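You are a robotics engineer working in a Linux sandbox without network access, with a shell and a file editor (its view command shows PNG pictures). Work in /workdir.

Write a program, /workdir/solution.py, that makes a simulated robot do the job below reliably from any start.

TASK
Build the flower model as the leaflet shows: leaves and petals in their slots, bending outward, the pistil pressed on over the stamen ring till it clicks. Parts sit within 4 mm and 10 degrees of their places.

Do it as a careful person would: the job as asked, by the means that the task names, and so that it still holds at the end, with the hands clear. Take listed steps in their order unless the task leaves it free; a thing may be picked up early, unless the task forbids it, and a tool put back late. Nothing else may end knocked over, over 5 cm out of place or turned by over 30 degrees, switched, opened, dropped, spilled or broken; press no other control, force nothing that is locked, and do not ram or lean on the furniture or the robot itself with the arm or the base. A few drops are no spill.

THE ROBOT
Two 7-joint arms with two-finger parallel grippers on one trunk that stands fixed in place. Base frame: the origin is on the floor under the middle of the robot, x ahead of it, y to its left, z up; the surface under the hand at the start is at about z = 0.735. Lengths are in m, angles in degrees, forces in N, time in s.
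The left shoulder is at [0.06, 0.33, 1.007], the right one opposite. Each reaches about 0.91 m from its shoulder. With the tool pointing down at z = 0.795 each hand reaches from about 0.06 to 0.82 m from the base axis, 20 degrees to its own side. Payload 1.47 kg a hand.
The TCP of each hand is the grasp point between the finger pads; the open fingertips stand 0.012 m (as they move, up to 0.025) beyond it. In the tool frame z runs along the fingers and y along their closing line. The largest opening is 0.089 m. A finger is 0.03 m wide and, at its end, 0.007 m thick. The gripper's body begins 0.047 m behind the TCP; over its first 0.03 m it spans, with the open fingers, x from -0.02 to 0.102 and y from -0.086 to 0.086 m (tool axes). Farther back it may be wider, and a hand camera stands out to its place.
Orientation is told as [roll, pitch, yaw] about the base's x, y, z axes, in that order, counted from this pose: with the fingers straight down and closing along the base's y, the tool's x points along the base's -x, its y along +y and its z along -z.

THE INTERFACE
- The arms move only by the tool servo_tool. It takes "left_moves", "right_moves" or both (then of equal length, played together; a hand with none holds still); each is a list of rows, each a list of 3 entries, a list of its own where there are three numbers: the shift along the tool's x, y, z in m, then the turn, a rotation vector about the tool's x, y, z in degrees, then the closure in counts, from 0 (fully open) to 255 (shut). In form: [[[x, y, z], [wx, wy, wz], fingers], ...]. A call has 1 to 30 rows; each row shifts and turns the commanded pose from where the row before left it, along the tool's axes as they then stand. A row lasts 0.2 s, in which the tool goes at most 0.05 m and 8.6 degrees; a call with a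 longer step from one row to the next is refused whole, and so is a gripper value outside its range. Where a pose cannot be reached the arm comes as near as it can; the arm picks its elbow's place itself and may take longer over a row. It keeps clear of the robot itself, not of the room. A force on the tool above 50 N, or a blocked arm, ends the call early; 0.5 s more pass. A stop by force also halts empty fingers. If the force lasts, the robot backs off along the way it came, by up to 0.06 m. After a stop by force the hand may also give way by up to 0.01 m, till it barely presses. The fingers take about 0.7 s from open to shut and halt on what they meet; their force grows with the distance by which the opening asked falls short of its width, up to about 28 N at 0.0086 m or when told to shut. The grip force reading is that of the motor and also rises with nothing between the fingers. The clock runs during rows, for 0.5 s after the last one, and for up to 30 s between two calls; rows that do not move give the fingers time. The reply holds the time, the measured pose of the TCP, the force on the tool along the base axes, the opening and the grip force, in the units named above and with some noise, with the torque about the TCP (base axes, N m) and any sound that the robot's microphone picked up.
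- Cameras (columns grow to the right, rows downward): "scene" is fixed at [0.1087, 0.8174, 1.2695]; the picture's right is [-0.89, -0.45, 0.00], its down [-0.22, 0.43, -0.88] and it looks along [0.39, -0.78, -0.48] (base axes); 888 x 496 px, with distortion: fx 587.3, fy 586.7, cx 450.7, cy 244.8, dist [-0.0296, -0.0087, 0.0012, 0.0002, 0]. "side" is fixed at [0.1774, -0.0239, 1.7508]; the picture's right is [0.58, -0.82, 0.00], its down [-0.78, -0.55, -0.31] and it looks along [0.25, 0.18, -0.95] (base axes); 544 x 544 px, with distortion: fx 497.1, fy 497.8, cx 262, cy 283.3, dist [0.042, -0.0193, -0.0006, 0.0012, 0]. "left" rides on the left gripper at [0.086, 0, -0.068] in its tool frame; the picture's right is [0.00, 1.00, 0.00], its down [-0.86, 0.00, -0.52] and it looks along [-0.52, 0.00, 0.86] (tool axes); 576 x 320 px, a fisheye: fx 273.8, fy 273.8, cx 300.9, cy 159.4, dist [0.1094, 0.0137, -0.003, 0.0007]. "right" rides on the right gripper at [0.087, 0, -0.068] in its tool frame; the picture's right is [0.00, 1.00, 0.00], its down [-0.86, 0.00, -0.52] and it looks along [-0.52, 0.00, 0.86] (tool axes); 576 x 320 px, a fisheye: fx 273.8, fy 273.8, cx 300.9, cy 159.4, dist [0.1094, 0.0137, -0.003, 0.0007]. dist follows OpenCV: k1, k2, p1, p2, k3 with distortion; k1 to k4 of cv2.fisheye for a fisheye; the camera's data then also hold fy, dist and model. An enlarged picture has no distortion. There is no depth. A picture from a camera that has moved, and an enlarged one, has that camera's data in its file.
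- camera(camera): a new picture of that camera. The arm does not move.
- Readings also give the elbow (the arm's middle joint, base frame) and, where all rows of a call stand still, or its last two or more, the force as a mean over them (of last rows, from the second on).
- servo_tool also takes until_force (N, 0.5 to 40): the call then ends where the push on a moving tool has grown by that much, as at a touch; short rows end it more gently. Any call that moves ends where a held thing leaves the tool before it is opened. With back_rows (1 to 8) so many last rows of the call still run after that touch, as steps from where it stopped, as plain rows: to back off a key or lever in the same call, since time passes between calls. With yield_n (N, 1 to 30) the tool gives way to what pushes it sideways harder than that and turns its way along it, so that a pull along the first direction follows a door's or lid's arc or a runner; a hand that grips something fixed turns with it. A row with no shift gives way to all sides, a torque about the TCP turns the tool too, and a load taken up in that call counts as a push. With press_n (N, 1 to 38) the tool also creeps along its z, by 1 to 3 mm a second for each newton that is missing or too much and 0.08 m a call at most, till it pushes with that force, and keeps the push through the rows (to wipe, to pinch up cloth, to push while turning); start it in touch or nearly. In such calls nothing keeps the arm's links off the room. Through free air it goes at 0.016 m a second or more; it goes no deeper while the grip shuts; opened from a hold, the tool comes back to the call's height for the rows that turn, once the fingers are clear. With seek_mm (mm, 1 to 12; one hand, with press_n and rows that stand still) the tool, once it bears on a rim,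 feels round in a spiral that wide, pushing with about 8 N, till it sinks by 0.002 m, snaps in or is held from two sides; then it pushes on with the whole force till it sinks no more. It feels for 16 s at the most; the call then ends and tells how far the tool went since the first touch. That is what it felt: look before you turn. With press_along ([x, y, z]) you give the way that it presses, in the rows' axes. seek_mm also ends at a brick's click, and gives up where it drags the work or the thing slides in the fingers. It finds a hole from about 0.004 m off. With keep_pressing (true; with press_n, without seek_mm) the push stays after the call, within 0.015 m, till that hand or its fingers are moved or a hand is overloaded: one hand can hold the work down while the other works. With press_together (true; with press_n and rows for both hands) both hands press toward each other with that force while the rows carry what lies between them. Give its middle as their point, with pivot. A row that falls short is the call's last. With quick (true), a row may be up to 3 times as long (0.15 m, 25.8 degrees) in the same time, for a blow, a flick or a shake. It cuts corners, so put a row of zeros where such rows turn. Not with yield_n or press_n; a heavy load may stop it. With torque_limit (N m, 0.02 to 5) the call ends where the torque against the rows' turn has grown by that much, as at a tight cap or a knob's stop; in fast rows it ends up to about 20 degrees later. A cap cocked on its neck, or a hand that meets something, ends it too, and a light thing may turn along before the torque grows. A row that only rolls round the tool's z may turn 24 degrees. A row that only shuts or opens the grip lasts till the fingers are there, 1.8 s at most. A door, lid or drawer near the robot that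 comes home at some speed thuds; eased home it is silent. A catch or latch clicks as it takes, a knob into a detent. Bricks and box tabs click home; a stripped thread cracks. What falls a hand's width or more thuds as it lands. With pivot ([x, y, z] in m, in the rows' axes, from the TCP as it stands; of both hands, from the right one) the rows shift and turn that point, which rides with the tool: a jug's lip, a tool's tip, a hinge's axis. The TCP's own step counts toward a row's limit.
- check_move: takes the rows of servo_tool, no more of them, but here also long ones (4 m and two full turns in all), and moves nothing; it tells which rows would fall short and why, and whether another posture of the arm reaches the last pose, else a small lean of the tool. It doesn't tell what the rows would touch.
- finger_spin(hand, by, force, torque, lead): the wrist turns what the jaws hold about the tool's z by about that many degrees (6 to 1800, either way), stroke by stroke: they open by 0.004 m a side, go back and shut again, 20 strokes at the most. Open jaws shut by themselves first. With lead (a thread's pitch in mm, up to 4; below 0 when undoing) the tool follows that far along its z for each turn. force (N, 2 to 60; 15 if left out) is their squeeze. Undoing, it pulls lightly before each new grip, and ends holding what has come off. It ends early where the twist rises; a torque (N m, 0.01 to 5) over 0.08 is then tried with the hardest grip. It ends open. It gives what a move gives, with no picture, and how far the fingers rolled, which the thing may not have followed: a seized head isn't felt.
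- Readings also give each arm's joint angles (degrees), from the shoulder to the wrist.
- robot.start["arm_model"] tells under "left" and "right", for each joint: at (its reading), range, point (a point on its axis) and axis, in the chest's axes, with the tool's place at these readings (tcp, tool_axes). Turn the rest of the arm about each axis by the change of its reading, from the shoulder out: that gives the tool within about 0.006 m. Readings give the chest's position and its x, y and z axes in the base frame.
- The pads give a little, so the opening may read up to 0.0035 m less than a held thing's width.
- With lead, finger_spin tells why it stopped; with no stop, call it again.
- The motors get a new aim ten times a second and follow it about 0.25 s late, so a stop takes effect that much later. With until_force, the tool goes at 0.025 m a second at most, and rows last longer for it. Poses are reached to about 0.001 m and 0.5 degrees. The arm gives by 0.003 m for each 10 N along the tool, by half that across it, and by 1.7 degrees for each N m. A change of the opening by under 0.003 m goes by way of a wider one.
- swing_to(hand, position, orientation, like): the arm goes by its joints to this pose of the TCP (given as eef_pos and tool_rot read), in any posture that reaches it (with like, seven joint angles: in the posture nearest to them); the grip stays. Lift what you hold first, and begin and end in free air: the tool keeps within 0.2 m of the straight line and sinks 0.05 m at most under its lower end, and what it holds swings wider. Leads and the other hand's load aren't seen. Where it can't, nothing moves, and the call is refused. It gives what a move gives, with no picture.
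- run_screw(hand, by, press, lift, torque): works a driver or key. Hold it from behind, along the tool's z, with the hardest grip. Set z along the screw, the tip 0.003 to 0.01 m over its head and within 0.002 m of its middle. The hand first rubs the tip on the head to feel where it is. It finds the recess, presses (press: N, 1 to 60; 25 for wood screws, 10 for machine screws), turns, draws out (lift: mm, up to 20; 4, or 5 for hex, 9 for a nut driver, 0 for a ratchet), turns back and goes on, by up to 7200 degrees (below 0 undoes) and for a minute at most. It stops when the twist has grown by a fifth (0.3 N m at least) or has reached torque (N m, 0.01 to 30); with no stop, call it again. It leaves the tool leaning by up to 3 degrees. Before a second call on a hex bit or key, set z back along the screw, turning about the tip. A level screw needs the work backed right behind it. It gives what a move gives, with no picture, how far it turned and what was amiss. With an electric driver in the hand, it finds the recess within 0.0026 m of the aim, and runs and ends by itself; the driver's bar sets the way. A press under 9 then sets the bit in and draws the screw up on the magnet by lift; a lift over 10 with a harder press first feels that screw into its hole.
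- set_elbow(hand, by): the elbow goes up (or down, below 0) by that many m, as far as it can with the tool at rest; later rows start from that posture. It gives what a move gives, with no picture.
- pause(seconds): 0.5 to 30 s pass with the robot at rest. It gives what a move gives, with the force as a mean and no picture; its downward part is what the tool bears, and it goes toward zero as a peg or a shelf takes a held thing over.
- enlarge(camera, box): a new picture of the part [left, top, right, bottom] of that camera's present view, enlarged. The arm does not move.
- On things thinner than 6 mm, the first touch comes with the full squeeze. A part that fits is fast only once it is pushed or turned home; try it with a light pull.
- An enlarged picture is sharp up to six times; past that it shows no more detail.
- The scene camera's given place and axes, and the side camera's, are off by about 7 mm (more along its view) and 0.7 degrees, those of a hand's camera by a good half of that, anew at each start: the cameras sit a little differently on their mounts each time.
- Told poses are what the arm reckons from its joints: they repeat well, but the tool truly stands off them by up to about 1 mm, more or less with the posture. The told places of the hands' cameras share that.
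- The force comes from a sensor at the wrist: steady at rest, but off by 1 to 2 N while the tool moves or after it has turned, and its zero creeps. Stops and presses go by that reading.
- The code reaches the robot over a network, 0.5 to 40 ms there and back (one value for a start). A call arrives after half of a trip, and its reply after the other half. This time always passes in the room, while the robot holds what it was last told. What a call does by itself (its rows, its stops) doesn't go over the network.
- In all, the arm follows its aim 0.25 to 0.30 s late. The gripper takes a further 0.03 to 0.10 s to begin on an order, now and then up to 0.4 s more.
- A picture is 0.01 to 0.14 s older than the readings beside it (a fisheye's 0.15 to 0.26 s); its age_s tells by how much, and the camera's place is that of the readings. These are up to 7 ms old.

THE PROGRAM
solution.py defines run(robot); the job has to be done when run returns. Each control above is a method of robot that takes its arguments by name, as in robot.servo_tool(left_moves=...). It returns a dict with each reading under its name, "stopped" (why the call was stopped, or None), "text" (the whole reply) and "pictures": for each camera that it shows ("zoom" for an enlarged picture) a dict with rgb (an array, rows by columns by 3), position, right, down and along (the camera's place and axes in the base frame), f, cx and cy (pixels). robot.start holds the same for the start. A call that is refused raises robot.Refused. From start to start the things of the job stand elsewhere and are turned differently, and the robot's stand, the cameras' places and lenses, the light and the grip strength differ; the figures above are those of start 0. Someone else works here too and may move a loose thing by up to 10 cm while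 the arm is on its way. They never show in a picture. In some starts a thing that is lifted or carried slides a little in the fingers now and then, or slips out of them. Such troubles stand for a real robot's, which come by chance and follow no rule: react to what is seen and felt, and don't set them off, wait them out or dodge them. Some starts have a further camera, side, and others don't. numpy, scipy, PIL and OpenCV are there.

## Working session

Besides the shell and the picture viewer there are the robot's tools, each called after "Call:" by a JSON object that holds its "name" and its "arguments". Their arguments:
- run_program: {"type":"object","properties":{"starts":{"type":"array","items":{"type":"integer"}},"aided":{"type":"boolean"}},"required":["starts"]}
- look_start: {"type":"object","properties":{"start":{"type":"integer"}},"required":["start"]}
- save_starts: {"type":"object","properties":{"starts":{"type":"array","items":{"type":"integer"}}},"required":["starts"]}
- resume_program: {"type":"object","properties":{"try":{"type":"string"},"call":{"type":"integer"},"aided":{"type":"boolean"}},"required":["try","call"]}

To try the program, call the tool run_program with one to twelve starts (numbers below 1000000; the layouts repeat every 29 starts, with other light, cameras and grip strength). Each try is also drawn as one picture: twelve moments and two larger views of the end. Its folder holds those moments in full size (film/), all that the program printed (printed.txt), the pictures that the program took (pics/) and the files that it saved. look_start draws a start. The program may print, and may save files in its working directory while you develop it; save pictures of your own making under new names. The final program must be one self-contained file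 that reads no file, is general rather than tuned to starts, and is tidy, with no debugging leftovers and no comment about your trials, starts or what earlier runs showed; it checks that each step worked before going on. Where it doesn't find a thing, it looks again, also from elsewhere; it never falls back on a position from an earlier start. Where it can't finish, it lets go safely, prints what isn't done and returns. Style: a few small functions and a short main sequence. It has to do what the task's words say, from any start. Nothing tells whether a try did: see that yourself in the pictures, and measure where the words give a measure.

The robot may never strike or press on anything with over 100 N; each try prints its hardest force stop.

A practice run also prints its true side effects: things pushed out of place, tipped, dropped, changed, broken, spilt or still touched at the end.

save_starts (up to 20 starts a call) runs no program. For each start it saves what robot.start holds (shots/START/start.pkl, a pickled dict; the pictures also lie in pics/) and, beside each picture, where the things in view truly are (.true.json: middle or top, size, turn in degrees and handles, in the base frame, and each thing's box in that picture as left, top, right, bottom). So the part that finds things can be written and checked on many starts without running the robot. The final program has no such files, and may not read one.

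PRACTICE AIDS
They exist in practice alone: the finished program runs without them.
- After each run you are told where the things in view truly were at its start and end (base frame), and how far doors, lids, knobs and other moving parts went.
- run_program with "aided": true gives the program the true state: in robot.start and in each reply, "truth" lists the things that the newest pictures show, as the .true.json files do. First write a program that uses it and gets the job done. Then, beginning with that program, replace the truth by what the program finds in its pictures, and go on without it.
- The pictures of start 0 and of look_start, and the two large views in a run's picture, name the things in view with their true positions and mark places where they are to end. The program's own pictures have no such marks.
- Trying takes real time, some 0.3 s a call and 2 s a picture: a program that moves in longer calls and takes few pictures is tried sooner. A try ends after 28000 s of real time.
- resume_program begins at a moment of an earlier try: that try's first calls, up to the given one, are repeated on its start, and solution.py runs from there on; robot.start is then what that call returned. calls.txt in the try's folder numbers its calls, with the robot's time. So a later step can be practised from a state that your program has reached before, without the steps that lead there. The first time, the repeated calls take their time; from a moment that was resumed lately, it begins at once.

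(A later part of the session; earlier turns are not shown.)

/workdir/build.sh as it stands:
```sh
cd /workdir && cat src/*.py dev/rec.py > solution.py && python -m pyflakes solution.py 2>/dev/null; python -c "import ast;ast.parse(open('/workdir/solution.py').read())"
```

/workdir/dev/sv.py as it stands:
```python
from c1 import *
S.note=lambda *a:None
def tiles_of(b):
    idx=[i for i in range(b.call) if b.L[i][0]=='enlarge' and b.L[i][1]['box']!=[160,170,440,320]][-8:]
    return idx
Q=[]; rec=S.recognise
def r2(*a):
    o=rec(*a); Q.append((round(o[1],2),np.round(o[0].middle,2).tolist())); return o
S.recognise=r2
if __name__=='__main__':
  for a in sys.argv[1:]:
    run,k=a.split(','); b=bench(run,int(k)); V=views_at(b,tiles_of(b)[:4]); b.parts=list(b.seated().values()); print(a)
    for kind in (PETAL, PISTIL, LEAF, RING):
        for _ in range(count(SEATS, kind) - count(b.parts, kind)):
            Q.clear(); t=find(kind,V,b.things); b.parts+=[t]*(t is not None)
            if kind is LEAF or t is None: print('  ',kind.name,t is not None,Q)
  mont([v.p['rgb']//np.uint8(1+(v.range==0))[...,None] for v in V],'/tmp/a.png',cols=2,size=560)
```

```bash
cd /workdir/dev && cat sv2.py sm.py ed.py; cd /workdir; sh build.sh
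```

```text
# replays whole surveys of a run on its pictures
from sv import *
import time
def replay(run,k):
    b=bench(run,k); old=[Thing(p.kind,p.pose) for p in b.parts]; seats=[s for s in SEATS for p in old if s.holds(p,b.stand,.005)]; idx=tiles_of(b); V=views_at(b,idx)
    b.parts=[Thing(s.kind,b.stand.pose@s.pose) if s.kind.symmetry==1 else next(p for p in old if p.kind is s.kind) for s in seats]
    if os.environ.get("MOVE"): b.shift_stand(pose((.063,-.072,0))@b.stand.pose@turn("z",27))
    it=iter([V[4:6],V[6:8]]); b.overview=lambda *a:V[:4]; b.look=lambda *a:next(it); b.park=lambda h:None; b.calibrated=True
    M=[]; f=b.follow
    def f2(*a): m=f(*a); M.append(int(100*m)); return m
    b.follow=f2; st=b.settle_stand; b.settle_stand=lambda *a:(M.append(-int(100*(m:=st(*a)))),m)[1]; Q.clear(); t0=time.time()
    try: b.survey(0)
    except Setback as e: print('SETBACK',e)
    off=[(carry(inv(b.stand.pose@s.pose)@p.pose,p.kind.body.middle)-p.kind.body.middle)*1e3 for s,p in b.seated().items()]
    print(run[-3:],k,'seated',len(seats),len(b.seated()),'parts',len(old),len(b.parts),M,'find',[int(100*q[0]) for q in Q],'z',np.round([o[2] for o in off],1),'xy %.1f'%max([norm(o[:2]) for o in off]+[0]),'%.0fs'%(time.time()-t0),flush=True)
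if __name__=='__main__':
    for a in sys.argv[1:]:
        r,*ks=a.split(',')
        for k in ks: replay('start'+r,int(k))
import sys,re,glob
for run in sys.argv[1:]:
  for d in sorted(glob.glob('/workdir/runs/'+run)):
    out=[];cur=''
    for l in open(d+'/notes.txt'):
        m=re.match(r'\[(\d+) ([\d.]+)\] +(.*)',l)
        if not m: continue
        i,t,s=m.groups()
        if s.startswith('take'):
            w=s.split(); 
            try: g=re.search(r'w=(\S+) way=(\(.*\)) tilt=(\d+).*skew=(\S+) direct=(\w)',s).groups()
            except: g=('?',)*5
            out.append(f"\n {i} {w[1][0].upper()} {w[2][:5]} w{g[0][2:]} {g[1].replace(' ','')} t{g[2]}"+('' if g[3]=='None' else ' sk'+g[3])+(' D' if g[4]=='T' else ''))
        elif s.startswith('seat'): out.append('s'+s.split()[1])
        elif s.startswith('left to go'): out.append(re.search(r', (\S+)\]',s).group(1))
        elif s.startswith('lay down'): out.append('lay')
        elif s.startswith('drag'): out.append('\n '+i+' DRAG')
        elif s.startswith('REFUSED'): out.append('R')
        elif s.startswith('SETBACK'): out.append('!'+s[8:].replace('the ','')[-22:])
        elif 'thud' in s: out.append('THUD')
    print(d[-12:],' '.join(out).replace(' R R',' RR').replace('R R','RR'))
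def sub(p,*pairs):
    import glob
    p=glob.glob(f'/workdir/src/{p}_*.py')[0]; s=open(p).read()
    for a,b in pairs:
        assert s.count(a)==1,(p,a,s.count(a)); s=s.replace(a,b)
    open(p,'w').write(s)
```

```bash
cd /workdir/dev && sed -i 's/M.append(int(100\*m)); return m/M.append(len(m)); return m/' sv2.py && OMP_NUM_THREADS=1 timeout 500 python sv2.py 273,5,-1 283,3 2>&1 | tail -20
```

```text
273 5 seated 2 2 parts 9 9 [0, 0, -98] find [100, 97, 98, 100, 98, 96, 99] z [0. 0.] xy 0.0 3s
273 -1 seated 9 9 parts 9 9 [0, 0, 0, 0, 0, 0, 0, 0, 0, -96] find [] z [ 0.  0.  0.  0.  0. -0.  0.  0. -0.] xy 0.0 2s
283 3 seated 0 0 parts 9 9 [-97] find [96, 97, 100, 99, 100, 96, 90, 89, 88] z [] xy 0.0 4s
```

Call:
{"name": "run_program", "arguments": {"starts": [285,286,287,288,289,312,303,305,297,299,301,292]}}

```text
start 285: the program ran to its end; ended at 943 s after 538 calls; force stops 0; side effects: none; picture: runs/014_start285/film.png
truly, at the start (base frame, m): flower stand middle [0.695, 0.055, 0.802], turned 173.0 degrees; green leaf middle [0.653, -0.093, 0.74], turned 156.0 degrees; green leaf middle [0.629, 0.301, 0.749], turned -117.0 degrees; stamen ring middle [0.461, 0.123, 0.756], turned 170.0 degrees; pink petal middle [0.814, -0.242, 0.737], turned -94.0 degrees; pink petal middle [0.42, -0.237, 0.737], turned -14.0 degrees; pink petal middle [0.573, -0.389, 0.737], turned -98.0 degrees; pink petal middle [0.686, -0.278, 0.741], turned 19.0 degrees; pink petal middle [0.687, -0.184, 0.743], turned -127.0 degrees; pistil middle [0.718, 0.258, 0.768], turned -62.0 degrees; leaf board middle [0.595, 0.23, 0.747], turned -90.0 degrees; folded blue t-shirt middle [0.575, -0.567, 0.766], turned -89.0 degrees; folded green t-shirt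 middle [0.578, -0.563, 0.745], turned -91.0 degrees
truly, at the end (base frame, m): flower stand middle [0.475, -0.027, 0.802], turned -180.0 degrees; green leaf middle [0.546, -0.026, 0.793], turned 0.0 degrees; green leaf middle [0.403, -0.027, 0.793], turned -180.0 degrees; stamen ring middle [0.475, -0.027, 0.874], turned -89.0 degrees; pink petal middle [0.444, 0.015, 0.88], turned 126.0 degrees; pink petal middle [0.523, -0.043, 0.88], turned -18.0 degrees; pink petal middle [0.506, 0.014, 0.88], turned 54.0 degrees; pink petal middle [0.426, -0.045, 0.88], turned -162.0 degrees; pink petal middle [0.475, -0.078, 0.88], turned -90.0 degrees; pistil middle [0.475, -0.027, 0.892], turned -83.0 degrees; folded blue t-shirt middle [0.575, -0.567, 0.766], turned -89.0 degrees; folded green t-shirt middle [0.578, -0.563, 0.745], turned -91.0 degrees; petal board middle [0.595, -0.25, 0.745], turned -90.0 degrees; leaf board middle [0.599, 0.229, 0.747], turned -90.0 degrees
The flower is built.

start 286: the program ran to its end; ended at 839 s after 473 calls; force stops 0; side effects: none; picture: runs/014_start286/film.png
truly, at the start (base frame, m): flower stand middle [0.49, -0.058, 0.802], turned 177.0 degrees; green leaf middle [0.54, 0.269, 0.742], turned -164.0 degrees; green leaf middle [0.523, 0.156, 0.741], turned 100.0 degrees; stamen ring middle [0.721, 0.031, 0.756], turned -108.0 degrees; pink petal middle [0.822, -0.283, 0.737], turned 138.0 degrees; pink petal middle [0.482, -0.192, 0.738], turned -81.0 degrees; pink petal middle [0.487, -0.287, 0.741], turned -19.0 degrees; pink petal middle [0.633, -0.447, 0.737], turned -163.0 degrees; pink petal middle [0.629, -0.092, 0.737], turned -55.0 degrees; pistil middle [0.724, 0.138, 0.768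], turned 18.0 degrees; leaf board middle [0.576, 0.191, 0.747], turned -104.0 degrees
truly, at the end (base frame, m): flower stand middle [0.49, -0.058, 0.802], turned 176.0 degrees; green leaf middle [0.562, -0.062, 0.793], turned -4.0 degrees; green leaf middle [0.419, -0.053, 0.793], turned 176.0 degrees; stamen ring middle [0.49, -0.058, 0.874], turned -93.0 degrees; pink petal middle [0.538, -0.078, 0.88], turned -22.0 degrees; pink petal middle [0.524, -0.019, 0.88], turned 50.0 degrees; pink petal middle [0.441, -0.072, 0.88], turned -166.0 degrees; pink petal middle [0.463, -0.014, 0.88], turned 122.0 degrees; pink petal middle [0.489, -0.11, 0.88], turned -94.0 degrees; pistil middle [0.49, -0.058, 0.892], turned 13.0 degrees; petal board middle [0.595, -0.3, 0.745], turned -90.0 degrees; folded blue t-shirt middle [0.576, -0.617, 0.766], turned -89.0 degrees; folded green t-shirt middle [0.579, -0.613, 0.745], turned -91.0 degrees; leaf board middle [0.563, 0.194, 0.747], turned -107.0 degrees
The flower is built.

start 287: the program ran to its end; ended at 674 s after 368 calls; force stops 0; side effects: flower leaf on the floor; picture: runs/014_start287/film.png
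truly, at the start (base frame, m): flower stand middle [0.581, -0.022, 0.802], turned -90.0 degrees; green leaf middle [0.604, 0.206, 0.748], turned 147.0 degrees; green leaf middle [0.69, 0.026, 0.74], turned 94.0 degrees; stamen ring middle [0.745, 0.203, 0.754], turned -89.0 degrees; pink petal middle [0.433, -0.255, 0.737], turned -66.0 degrees; pink petal middle [0.55, -0.158, 0.741], turned -77.0 degrees; pink petal middle [0.446, -0.023, 0.737], turned -119.0 degrees; pink petal middle [0.555, -0.393, 0.737], turned -176.0 degrees; pink petal middle [0.705, -0.17, 0.737], turned -56.0 degrees; pistil middle [0.749, 0.127, 0.768], turned -114.0 degrees; leaf board middle [0.597, 0.215, 0.747], turned -93.0 degrees; petal board middle [0.595, -0.25, 0.745], turned -90.0 degrees
truly, at the end (base frame, m): flower stand middle [0.473, 0.017, 0.802], turned 0.0 degrees; green leaf middle [-0.051, -0.833, 0.005], turned -51.0 degrees; green leaf middle [0.545, 0.018, 0.793], turned 0.0 degrees; stamen ring middle [0.747, 0.21, 0.754], turned -88.0 degrees; pink petal middle [0.433, -0.255, 0.737], turned -66.0 degrees; pink petal middle [0.55, -0.158, 0.741], turned -77.0 degrees; pink petal middle [0.409, 0.225, 0.737], turned 1.0 degrees; pink petal middle [0.555, -0.393, 0.737], turned -176.0 degrees; pink petal middle [0.705, -0.17, 0.737], turned -56.0 degrees; pistil middle [0.73, 0.178, 0.745], turned -150.0 degrees; folded blue t-shirt middle [0.576, -0.567, 0.766], turned -89.0 degrees; folded green t-shirt middle [0.579, -0.563, 0.745], turned -91.0 degrees; petal board middle [0.595, -0.25, 0.745], turned -90.0 degrees; leaf board middle [0.598, 0.218, 0.747], turned -93.0 degrees
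Setback: no way to lay the leaf down
Setback: no leaf is in sight
Setback: no leaf is in sight
Setback: no leaf is in sight
Setback: no leaf is in sight
Setback: no leaf is in sight
Setback: no leaf is in sight
Not done: leaf of step 2, stamen ring of step 3, pistil of step 4, petal of step 5, petal of step 5, petal of step 5, petal of step 6, petal of step 6

start 288: the program ran to its end; ended at 987 s after 567 calls; force stops 0; side effects: none; picture: runs/014_start288/film.png
truly, at the start (base frame, m): flower stand middle [0.583, -0.004, 0.802], turned 143.0 degrees; green leaf middle [0.774, 0.061, 0.74], turned -103.0 degrees; green leaf middle [0.66, 0.225, 0.748], turned -135.0 degrees; stamen ring middle [0.857, 0.095, 0.756], turned -85.0 degrees; pink petal middle [0.685, -0.337, 0.748], turned 21.0 degrees; pink petal middle [0.589, -0.325, 0.742], turned 12.0 degrees; pink petal middle [0.588, -0.196, 0.741], turned -88.0 degrees; pink petal middle [0.821, -0.368, 0.737], turned -113.0 degrees; pink petal middle [0.721, -0.112, 0.737], turned 83.0 degrees; pistil middle [0.527, -0.126, 0.768], turned -75.0 degrees; leaf board middle [0.695, 0.18, 0.747], turned -90.0 degrees; petal board middle [0.695, -0.3, 0.745], turned -90.0 degrees
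truly, at the end (base frame, m): flower stand middle [0.474, 0.015, 0.802], turned 180.0 degrees; green leaf middle [0.546, 0.015, 0.793], turned 0.0 degrees; green leaf middle [0.403, 0.015, 0.793], turned 180.0 degrees; stamen ring middle [0.474, 0.015, 0.874], turned 179.0 degrees; pink petal middle [0.506, 0.056, 0.88], turned 54.0 degrees; pink petal middle [0.524, 0.0, 0.88], turned -18.0 degrees; pink petal middle [0.445, 0.058, 0.88], turned 126.0 degrees; pink petal middle [0.425, 0.0, 0.88], turned -162.0 degrees; pink petal middle [0.475, -0.036, 0.88], turned -90.0 degrees; pistil middle [0.474, 0.015, 0.892], turned 87.0 degrees
Setback: stopped in row 10 (right hand): the held thing left the tool
The flower is built.

start 289: the program ran to its end; ended at 1262 s after 699 calls; force stops 0; side effects: none; picture: runs/014_start289/film.png
truly, at the start (base frame, m): flower stand middle [0.595, -0.06, 0.802], turned -90.0 degrees; green leaf middle [0.599, 0.178, 0.748], turned 123.0 degrees; green leaf middle [0.735, 0.044, 0.74], turned -73.0 degrees; stamen ring middle [0.439, 0.077, 0.756], turned -96.0 degrees; pink petal middle [0.541, -0.156, 0.737], turned 123.0 degrees; pink petal middle [0.524, -0.374, 0.741], turned -130.0 degrees; pink petal middle [0.652, 0.068, 0.737], turned 15.0 degrees; pink petal middle [0.418, -0.16, 0.737], turned -154.0 degrees; pink petal middle [0.665, -0.426, 0.741], turned -111.0 degrees; pistil middle [0.447, 0.142, 0.745], turned 73.0 degrees; petal board middle [0.595, -0.3, 0.745], turned -90.0 degrees; leaf board middle [0.595, 0.18, 0.747], turned -90.0 degrees
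truly, at the end (base frame, m): flower stand middle [0.539, -0.005, 0.802], turned -1.0 degrees; green leaf middle [0.467, -0.004, 0.793], turned 179.0 degrees; green leaf middle [0.61, -0.005, 0.793], turned -1.0 degrees; stamen ring middle [0.539, -0.004, 0.874], turned 46.0 degrees; pink petal middle [0.508, -0.046, 0.88], turned -127.0 degrees; pink petal middle [0.539, 0.047, 0.88], turned 89.0 degrees; pink petal middle [0.588, 0.011, 0.88], turned 17.0 degrees; pink petal middle [0.567, -0.048, 0.88], turned -54.0 degrees; pink petal middle [0.49, 0.012, 0.88], turned 161.0 degrees; pistil middle [0.539, -0.005, 0.892], turned -138.0 degrees; petal board middle [0.595, -0.3, 0.745], turned -90.0 degrees; folded blue t-shirt middle [0.576, -0.617, 0.766], turned -89.0 degrees; folded green t-shirt middle [0.579, -0.613, 0.745], turned -91.0 degrees
Setback: no way to lay the leaf down
Setback: the fingers missed the leaf
Setback: the fingers missed the leaf
Setback: the petal sits badly in the fingers
The flower is built.

start 312: the program ran to its end; ended at 1243 s after 612 calls; force stops 0; side effects: none; picture: runs/014_start312/film.png
truly, at the start (base frame, m): flower stand middle [0.744, -0.109, 0.802], turned -17.0 degrees; green leaf middle [0.653, 0.23, 0.741], turned 65.0 degrees; green leaf middle [0.718, 0.053, 0.737], turned -81.0 degrees; stamen ring middle [0.524, 0.3, 0.754], turned 21.0 degrees; pink petal middle [0.553, -0.299, 0.742], turned -125.0 degrees; pink petal middle [0.629, -0.438, 0.737], turned -49.0 degrees; pink petal middle [0.495, 0.038, 0.737], turned 97.0 degrees; pink petal middle [0.629, -0.141, 0.737], turned 120.0 degrees; pink petal middle [0.57, -0.184, 0.737], turned -9.0 degrees; pistil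 middle [0.581, 0.049, 0.745], turned -16.0 degrees; petal board middle [0.645, -0.3, 0.745], turned -90.0 degrees
truly, at the end (base frame, m): flower stand middle [0.452, -0.048, 0.802], turned -1.0 degrees; green leaf middle [0.523, -0.049, 0.793], turned -1.0 degrees; green leaf middle [0.38, -0.047, 0.793], turned 179.0 degrees; stamen ring middle [0.452, -0.048, 0.874], turned 133.0 degrees; pink petal middle [0.48, -0.091, 0.88], turned -55.0 degrees; pink petal middle [0.501, -0.033, 0.88], turned 17.0 degrees; pink petal middle [0.403, -0.032, 0.88], turned 161.0 degrees; pink petal middle [0.452, 0.003, 0.88], turned 89.0 degrees; pink petal middle [0.421, -0.09, 0.88], turned -127.0 degrees; pistil middle [0.452, -0.048, 0.892], turned 1.0 degrees; petal board middle [0.645, -0.299, 0.745], turned -90.0 degrees
The flower is built.

start 303: the program ran to its end; ended at 1264 s after 681 calls; force stops 0; side effects: none; picture: runs/014_start303/film.png
truly, at the start (base frame, m): flower stand middle [0.568, -0.085, 0.802], turned 83.0 degrees; green leaf middle [0.764, 0.186, 0.74], turned 166.0 degrees; green leaf middle [0.625, 0.101, 0.745], turned 46.0 degrees; stamen ring middle [0.468, 0.109, 0.756], turned 147.0 degrees; pink petal middle [0.732, -0.049, 0.737], turned -101.0 degrees; pink petal middle [0.455, -0.383, 0.738], turned 77.0 degrees; pink petal middle [0.616, -0.311, 0.745], turned -144.0 degrees; pink petal middle [0.419, -0.075, 0.737], turned -50.0 degrees; pink petal middle [0.719, -0.121, 0.737], turned -150.0 degrees; pistil middle [0.497, 0.305, 0.768], turned -153.0 degrees; leaf board middle [0.6, 0.178, 0.747], turned -89.0 degrees; petal board middle [0.579, -0.339, 0.745], turned -102.0 degrees
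truly, at the end (base frame, m): flower stand middle [0.535, -0.025, 0.802], turned 0.0 degrees; green leaf middle [0.463, -0.026, 0.793], turned -180.0 degrees; green leaf middle [0.607, -0.025, 0.793], turned 0.0 degrees; stamen ring middle [0.535, -0.026, 0.874], turned -135.0 degrees; pink petal middle [0.505, -0.067, 0.88], turned -126.0 degrees; pink petal middle [0.565, -0.067, 0.88], turned -54.0 degrees; pink petal middle [0.486, -0.009, 0.88], turned 162.0 degrees; pink petal middle [0.584, -0.009, 0.88], turned 18.0 degrees; pink petal middle [0.534, 0.026, 0.88], turned 90.0 degrees; pistil middle [0.535, -0.025, 0.892], turned 45.0 degrees; petal board middle [0.579, -0.339, 0.745], turned -102.0 degrees; folded blue t-shirt middle [0.576, -0.617, 0.766], turned -89.0 degrees; folded green t-shirt middle [0.579, -0.613, 0.745], turned -91.0 degrees
Setback: no way to lay the leaf down
Setback: the arm fell short of a pose
Setback: the arm fell short of a pose
Setback: no way to lay the leaf down
The flower is built.

start 305: the program ran to its end; ended at 1240 s after 676 calls; force stops 0; side effects: none; picture: runs/014_start305/film.png
truly, at the start (base frame, m): flower stand middle [0.684, 0.013, 0.802], turned -96.0 degrees; green leaf middle [0.635, 0.227, 0.748], turned 164.0 degrees; green leaf middle [0.732, 0.149, 0.74], turned 127.0 degrees; stamen ring middle [0.471, 0.253, 0.756], turned 137.0 degrees; pink petal middle [0.596, 0.066, 0.737], turned 29.0 degrees; pink petal middle [0.486, -0.3, 0.737], turned -129.0 degrees; pink petal middle [0.769, -0.272, 0.741], turned 39.0 degrees; pink petal middle [0.473, -0.07, 0.737], turned -108.0 degrees; pink petal middle [0.681, -0.139, 0.737], turned 3.0 degrees; pistil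 middle [0.575, 0.118, 0.746], turned 17.0 degrees; petal board middle [0.645, -0.25, 0.745], turned -90.0 degrees; leaf board middle [0.634, 0.239, 0.747], turned -88.0 degrees
truly, at the end (base frame, m): flower stand middle [0.495, -0.091, 0.802], turned 180.0 degrees; green leaf middle [0.567, -0.091, 0.793], turned 0.0 degrees; green leaf middle [0.423, -0.091, 0.793], turned 180.0 degrees; stamen ring middle [0.495, -0.091, 0.874], turned 45.0 degrees; pink petal middle [0.544, -0.107, 0.88], turned -18.0 degrees; pink petal middle [0.526, -0.05, 0.88], turned 54.0 degrees; pink petal middle [0.466, -0.049, 0.88], turned 126.0 degrees; pink petal middle [0.496, -0.142, 0.88], turned -90.0 degrees; pink petal middle [0.446, -0.107, 0.88], turned -162.0 degrees; pistil middle [0.495, -0.091, 0.892], turned -61.0 degrees; folded blue t-shirt middle [0.626, -0.567, 0.766], turned -89.0 degrees; folded green t-shirt middle [0.629, -0.563, 0.745], turned -91.0 degrees; petal board middle [0.645, -0.25, 0.745], turned -90.0 degrees
Setback: no way to lay the leaf down
Setback: the arm fell short of a pose
The flower is built.

start 297: the program ran to its end; ended at 1170 s after 636 calls; force stops 0; side effects: none; picture: runs/014_start297/film.png
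truly, at the start (base frame, m): flower stand middle [0.542, 0.096, 0.802], turned -112.0 degrees; green leaf middle [0.689, 0.194, 0.74], turned 60.0 degrees; green leaf middle [0.561, 0.484, 0.74], turned 51.0 degrees; stamen ring middle [0.569, 0.358, 0.764], turned 104.0 degrees; pink petal middle [0.506, -0.092, 0.746], turned 104.0 degrees; pink petal middle [0.514, -0.185, 0.746], turned 124.0 degrees; pink petal middle [0.502, -0.012, 0.737], turned 56.0 degrees; pink petal middle [0.613, -0.045, 0.737], turned -19.0 degrees; pink petal middle [0.692, -0.083, 0.739], turned -99.0 degrees; pistil middle [0.478, 0.217, 0.768], turned -138.0 degrees; leaf board middle [0.59, 0.328, 0.747], turned -90.0 degrees; petal board middle [0.588, -0.163, 0.745], turned -91.0 degrees
truly, at the end (base frame, m): flower stand middle [0.452, 0.055, 0.802], turned -180.0 degrees; green leaf middle [0.523, 0.056, 0.793], turned 0.0 degrees; green leaf middle [0.38, 0.055, 0.793], turned -180.0 degrees; stamen ring middle [0.451, 0.055, 0.874], turned 90.0 degrees; pink petal middle [0.453, 0.004, 0.88], turned -90.0 degrees; pink petal middle [0.423, 0.098, 0.88], turned 126.0 degrees; pink petal middle [0.501, 0.041, 0.88], turned -18.0 degrees; pink petal middle [0.482, 0.097, 0.88], turned 54.0 degrees; pink petal middle [0.403, 0.039, 0.88], turned -162.0 degrees; pistil middle [0.452, 0.055, 0.892], turned -114.0 degrees; folded blue t-shirt middle [0.576, -0.467, 0.766], turned -89.0 degrees; leaf board middle [0.59, 0.328, 0.747], turned -90.0 degrees; folded green t-shirt middle [0.578, -0.463, 0.745], turned -91.0 degrees
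Setback: the fingers missed the petal
The flower is built.

start 299: the program ran to its end; ended at 1381 s after 729 calls; force stops 0; side effects: none; picture: runs/014_start299/film.png
truly, at the start (base frame, m): flower stand middle [0.667, 0.113, 0.802], turned 64.0 degrees; green leaf middle [0.529, 0.256, 0.74], turned -53.0 degrees; green leaf middle [0.696, 0.245, 0.74], turned -176.0 degrees; stamen ring middle [0.624, 0.382, 0.764], turned -100.0 degrees; pink petal middle [0.856, -0.019, 0.737], turned 37.0 degrees; pink petal middle [0.543, -0.161, 0.745], turned 170.0 degrees; pink petal middle [0.507, 0.097, 0.737], turned -138.0 degrees; pink petal middle [0.393, 0.005, 0.737], turned 138.0 degrees; pink petal middle [0.635, -0.184, 0.741], turned 147.0 degrees; pistil middle [0.602, 0.237, 0.768], turned 10.0 degrees; petal board middle [0.587, -0.098, 0.745], turned -86.0 degrees
truly, at the end (base frame, m): flower stand middle [0.56, 0.078, 0.802], turned 0.0 degrees; green leaf middle [0.488, 0.078, 0.793], turned 180.0 degrees; green leaf middle [0.632, 0.077, 0.793], turned 0.0 degrees; stamen ring middle [0.56, 0.078, 0.874], turned -45.0 degrees; pink petal middle [0.59, 0.036, 0.88], turned -54.0 degrees; pink petal middle [0.609, 0.094, 0.88], turned 18.0 degrees; pink petal middle [0.56, 0.129, 0.88], turned 90.0 degrees; pink petal middle [0.529, 0.036, 0.88], turned -126.0 degrees; pink petal middle [0.511, 0.094, 0.88], turned 162.0 degrees; pistil middle [0.56, 0.078, 0.892], turned -12.0 degrees; folded blue t-shirt middle [0.576, -0.417, 0.766], turned -89.0 degrees; leaf board middle [0.588, 0.407, 0.747], turned -81.0 degrees; folded green t-shirt middle [0.578, -0.413, 0.745], turned -91.0 degrees
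Setback: the stand is not where it should be
Setback: the stamen ring is not where it should be
Setback: the stamen ring is not where it should be
Setback: swing_to was refused: it found no way there; nothing moved
The flower is built.

start 301: the program ran to its end; ended at 1261 s after 701 calls; force stops 0; side effects: none; picture: runs/014_start301/film.png
truly, at the start (base frame, m): flower stand middle [0.626, -0.079, 0.802], turned -91.0 degrees; green leaf middle [0.623, 0.035, 0.74], turned -160.0 degrees; green leaf middle [0.751, 0.212, 0.74], turned -31.0 degrees; stamen ring middle [0.448, 0.199, 0.756], turned 36.0 degrees; pink petal middle [0.63, -0.377, 0.743], turned 7.0 degrees; pink petal middle [0.593, -0.459, 0.737], turned -69.0 degrees; pink petal middle [0.697, -0.349, 0.741], turned -23.0 degrees; pink petal middle [0.617, -0.158, 0.749], turned 86.0 degrees; pink petal middle [0.514, -0.159, 0.737], turned 21.0 degrees; pistil middle [0.563, 0.035, 0.768], turned -20.0 degrees; petal board middle [0.595, -0.3, 0.745], turned -90.0 degrees; folded blue t-shirt middle [0.575, -0.617, 0.766], turned -89.0 degrees; folded green t-shirt middle [0.578, -0.613, 0.745], turned -91.0 degrees; leaf board middle [0.595, 0.18, 0.747], turned -90.0 degrees
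truly, at the end (base frame, m): flower stand middle [0.408, -0.006, 0.802], turned 180.0 degrees; green leaf middle [0.337, -0.006, 0.793], turned 180.0 degrees; green leaf middle [0.48, -0.007, 0.793], turned 0.0 degrees; stamen ring middle [0.408, -0.007, 0.874], turned 44.0 degrees; pink petal middle [0.359, -0.022, 0.88], turned -162.0 degrees; pink petal middle [0.379, 0.036, 0.88], turned 126.0 degrees; pink petal middle [0.439, 0.035, 0.88], turned 54.0 degrees; pink petal middle [0.41, -0.058, 0.88], turned -90.0 degrees; pink petal middle [0.457, -0.024, 0.88], turned -18.0 degrees; pistil middle [0.408, -0.006, 0.892], turned -99.0 degrees; petal board middle [0.595, -0.3, 0.745], turned -90.0 degrees; folded blue t-shirt middle [0.575, -0.617, 0.766], turned -89.0 degrees
The flower is built.

start 292: the program ran to its end; ended at 632 s after 369 calls; force stops 0; side effects: none; picture: runs/014_start292/film.png
truly, at the start (base frame, m): flower stand middle [0.64, -0.074, 0.802], turned 10.0 degrees; green leaf middle [0.753, -0.02, 0.74], turned 148.0 degrees; green leaf middle [0.635, 0.122, 0.742], turned -77.0 degrees; stamen ring middle [0.622, 0.187, 0.764], turned -108.0 degrees; pink petal middle [0.493, -0.119, 0.737], turned 105.0 degrees; pink petal middle [0.682, -0.38, 0.745], turned 58.0 degrees; pink petal middle [0.575, -0.314, 0.745], turned -108.0 degrees; pink petal middle [0.788, -0.112, 0.737], turned 65.0 degrees; pink petal middle [0.552, -0.213, 0.738], turned 6.0 degrees; pistil middle [0.754, 0.094, 0.768], turned 65.0 degrees; petal board middle [0.62, -0.317, 0.745], turned -112.0 degrees
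truly, at the end (base frame, m): flower stand middle [0.473, 0.037, 0.802], turned 0.0 degrees; green leaf middle [0.545, 0.037, 0.793], turned 0.0 degrees; green leaf middle [0.402, 0.038, 0.793], turned 180.0 degrees; stamen ring middle [0.625, 0.197, 0.764], turned -108.0 degrees; pink petal middle [0.493, -0.119, 0.737], turned 105.0 degrees; pink petal middle [0.682, -0.38, 0.745], turned 58.0 degrees; pink petal middle [0.575, -0.314, 0.745], turned -108.0 degrees; pink petal middle [0.788, -0.112, 0.737], turned 65.0 degrees; pink petal middle [0.552, -0.213, 0.738], turned 6.0 degrees; pistil middle [0.754, 0.094, 0.768], turned 65.0 degrees; petal board middle [0.62, -0.317, 0.745], turned -112.0 degrees
Setback: the fingers met something beside the leaf
Setback: no way to lay the leaf down
Setback: no way to get at the leaf
Setback: no way to get at the leaf
Setback: no way to get at the stamen ring
Setback: no way to get at the stamen ring
Setback: no way to get at the stamen ring
Setback: no way to get at the stamen ring
Setback: no way to get at the stamen ring
Setback: no way to get at the stamen ring
Not done: stamen ring of step 3, pistil of step 4, petal of step 5, petal of step 5, petal of step 5, petal of step 6, petal of step 6
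```

```bash
cd /workdir && cp -r src src_v4 && python dev/sm.py '014_start287' '014_start292' '014_start303' '014_start305' 014_start289 014_start299
```

```text
014_start287 
 17 L petal w051 (-65,0,0,10) t1 lay 
 50 R stand w008 (-5,180,0,10) t5 
 80 R leaf w007 (125,0,0,10) t24 lay 
 113 R leaf w007 (35,0,0,5) t69 D RRRR !o way to lay leaf down 
 151 L leaf w007 (-135,180,0,10) t34 lay THUD 
 183 L leaf w007 (-95,180,0,5) t12 lay THUD THUD 
 215 R leaf w014 (175,180,7,10) t61 sk20 lay THUD 
 248 R leaf w007 (-35,180,0,5) t69 D R s0 0.285 !no leaf is in sight !no leaf is in sight !no leaf is in sight !no leaf is in sight !no leaf is in sight !no leaf is in sight
014_start292 
 17 R stand w008 (-5,180,0,10) t5 
 47 R leaf w037 (-5,180,0,10) t66 D ! something beside leaf 
 72 R leaf w007 (135,0,0,10) t28 sk-40 lay 
 105 R leaf w007 (35,0,0,5) t67 D RRRR !o way to lay leaf down 
 143 R leaf w007 (-55,180,0,5) t42 D R s0 -0.448 !no way to get at leaf !no way to get at leaf 
 218 L leaf w037 (-65,0,0,10) t9 lay 
 251 L leaf w037 (-5,180,0,10) t61 D s1 0.683 ! to get at stamen ring ! to get at stamen ring ! to get at stamen ring ! to get at stamen ring ! to get at stamen ring ! to get at stamen ring
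014_start303 
 17 R stand w008 (-5,0,0,10) t5 
 47 L leaf w007 (-45,180,0,5) t57 D s1 -0.391 
 90 L leaf w007 (105,0,0,10) t9 lay 
 123 L leaf w007 (35,0,0,5) t62 D R s0 !o way to lay leaf down THUD 
 161 L leaf w007 (85,0,0,10) t21 lay !m fell short of a pose 
 190 L leaf w007 (65,0,0,5) t39 D lay !m fell short of a pose 
 224 L leaf w007 (35,0,0,5) t62 D R s0 !o way to lay leaf down THUD 
 262 L leaf w007 (85,0,0,10) t20 lay 
 295 L leaf w007 (45,0,0,5) t57 D s0 0.233 
 338 L stame w044 (5,180,0,10) t5 D s2 12.9 -0.825 
 389 L pisti w019 (5,0,0,10) t4 D s3 -2.0 
 433 R petal w051 (-35,0,0,10) t30 D s4 -1.09 
 476 R petal w051 (-25,180,0,10) t40 D s6 -0.763 
 519 R petal w051 (-45,0,7,5) t20 D s5 -0.983 
 562 R petal w051 (-45,0,7,5) t22 D s7 -0.947 
 605 R petal w051 (-25,0,0,10) t41 sk-20 lay 
 638 R petal w051 (-45,0,7,10) t20 D s8 -0.864
014_start305 
 17 R petal w051 (-55,0,0,10) t10 lay 
 50 L stand w008 (-5,0,0,10) t5 
 80 L leaf w007 (-95,180,7,5) t12 lay 
 113 L leaf w007 (-35,180,0,5) t67 D RRRR !o way to lay leaf down THUD 
 151 L leaf w007 (35,0,0,5) t68 D R s1 -0.041 !m fell short of a pose 
 197 L leaf w007 (85,0,0,10) t19 sk20 lay 
 230 R leaf w007 (55,0,0,5) t48 D s0 -0.944 
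 273 L stame w044 (-5,0,0,10) t4 D s2 -0.529 
 316 L pisti w019 (-95,0,-7,5) t5 sk40 lay 
 349 L pisti w019 (-45,180,7,5) t47 D s3 -1.8 
 393 R petal w051 (-35,0,0,10) t31 D s4 -0.355 
 436 R petal w051 (-35,0,0,10) t30 D s6 -0.274 
 479 L petal w051 (-45,180,-7,10) t21 D s5 -0.64 
 522 R petal w051 (-95,0,7,10) t25 lay 
 555 R petal w051 (-45,0,7,10) t20 D s7 -0.628 
 598 R petal w051 (-65,0,0,5) t2 lay 
 631 R petal w051 (-35,180,-7,5) t30 D R s8 -0.457
014_start289 
 17 R stand w008 (-5,0,0,10) t5 
 47 L leaf w007 (-55,180,0,5) t49 D s1 -0.227 
 90 L leaf w007 (-125,180,0,10) t26 lay 
 123 R leaf w007 (-35,180,0,5) t69 D R s0 !o way to lay leaf down THUD 
 161 R leaf w014 (85,0,0,5) t31 sk40 !fingers missed leaf 
 187 R leaf w014 (85,180,7,5) t31 !fingers missed leaf 
 215 R leaf w014 (65,0,7,10) t51 lay 
 248 R leaf w014 (175,180,0,10) t60 lay THUD 
 281 R leaf w037 (-15,180,-7,5) t51 D s0 -0.116 
 324 R stame w044 (5,0,0,10) t4 D s2 -0.824 
 367 L pisti w019 (65,0,7,5) t28 D s3 -2.7 
 411 R petal w051 (-35,180,7,10) t35 D s5 -0.092 
 454 R petal w051 (-45,0,7,5) t27 D s4 -0.937 
 497 R petal w051 (-65,0,0,10) t1 lay 
 530 R petal w051 (-25,180,-7,5) t40 D s6 -0.669 
 573 R petal w051 (-55,0,7,5) t11 D s8 lay ! sits badly in fingers 
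 613 L petal w051 (-35,180,-7,5) t30 D s7 -0.24 
 656 L petal w051 (-55,0,7,5) t11 D s8 -0.409
014_start299 
 17 L petal w051 (-65,0,0,10) t2 lay 
 50 L stand w008 (5,180,0,10) t5 !not where it should be 
 73 L stand w008 (5,180,0,10) t5 
 103 L leaf w007 (45,0,0,5) t53 D R s0 -0.413 
 148 L leaf w007 (105,0,0,10) t8 lay 
 181 L leaf w007 (35,0,0,5) t65 D s1 -0.155 
 224 R stame w044 (-5,0,0,10) t8 D !not where it should be 
 247 R stame w044 (5,180,0,10) t7 D !not where it should be 
 270 L stame w044 (-5,0,0,10) t4 D s2 -0.067 
 313 L pisti w019 (5,180,0,10) t4 D s3 -1.5 
 357 L petal w051 (-35,0,0,10) t30 D s4 -0.45 
 400 L petal w051 (-35,0,0,10) t31 D RRRR lay RRRR !y there; nothing moved 
 441 L petal w051 (-35,0,-7,10) t30 D s6 -0.359 
 484 L petal w051 (-25,180,-7,5) t34 D s5 -0.674 
 527 R petal w051 (-65,180,0,5) t3 lay 
 560 R petal w051 (-45,0,7,10) t21 D s8 -0.339 
 603 DRAG 
 628 DRAG 
 653 R petal w051 (-115,0,0,5) t50 lay 
 686 L petal w051 (-45,0,7,10) t21 D s7 -0.675
```

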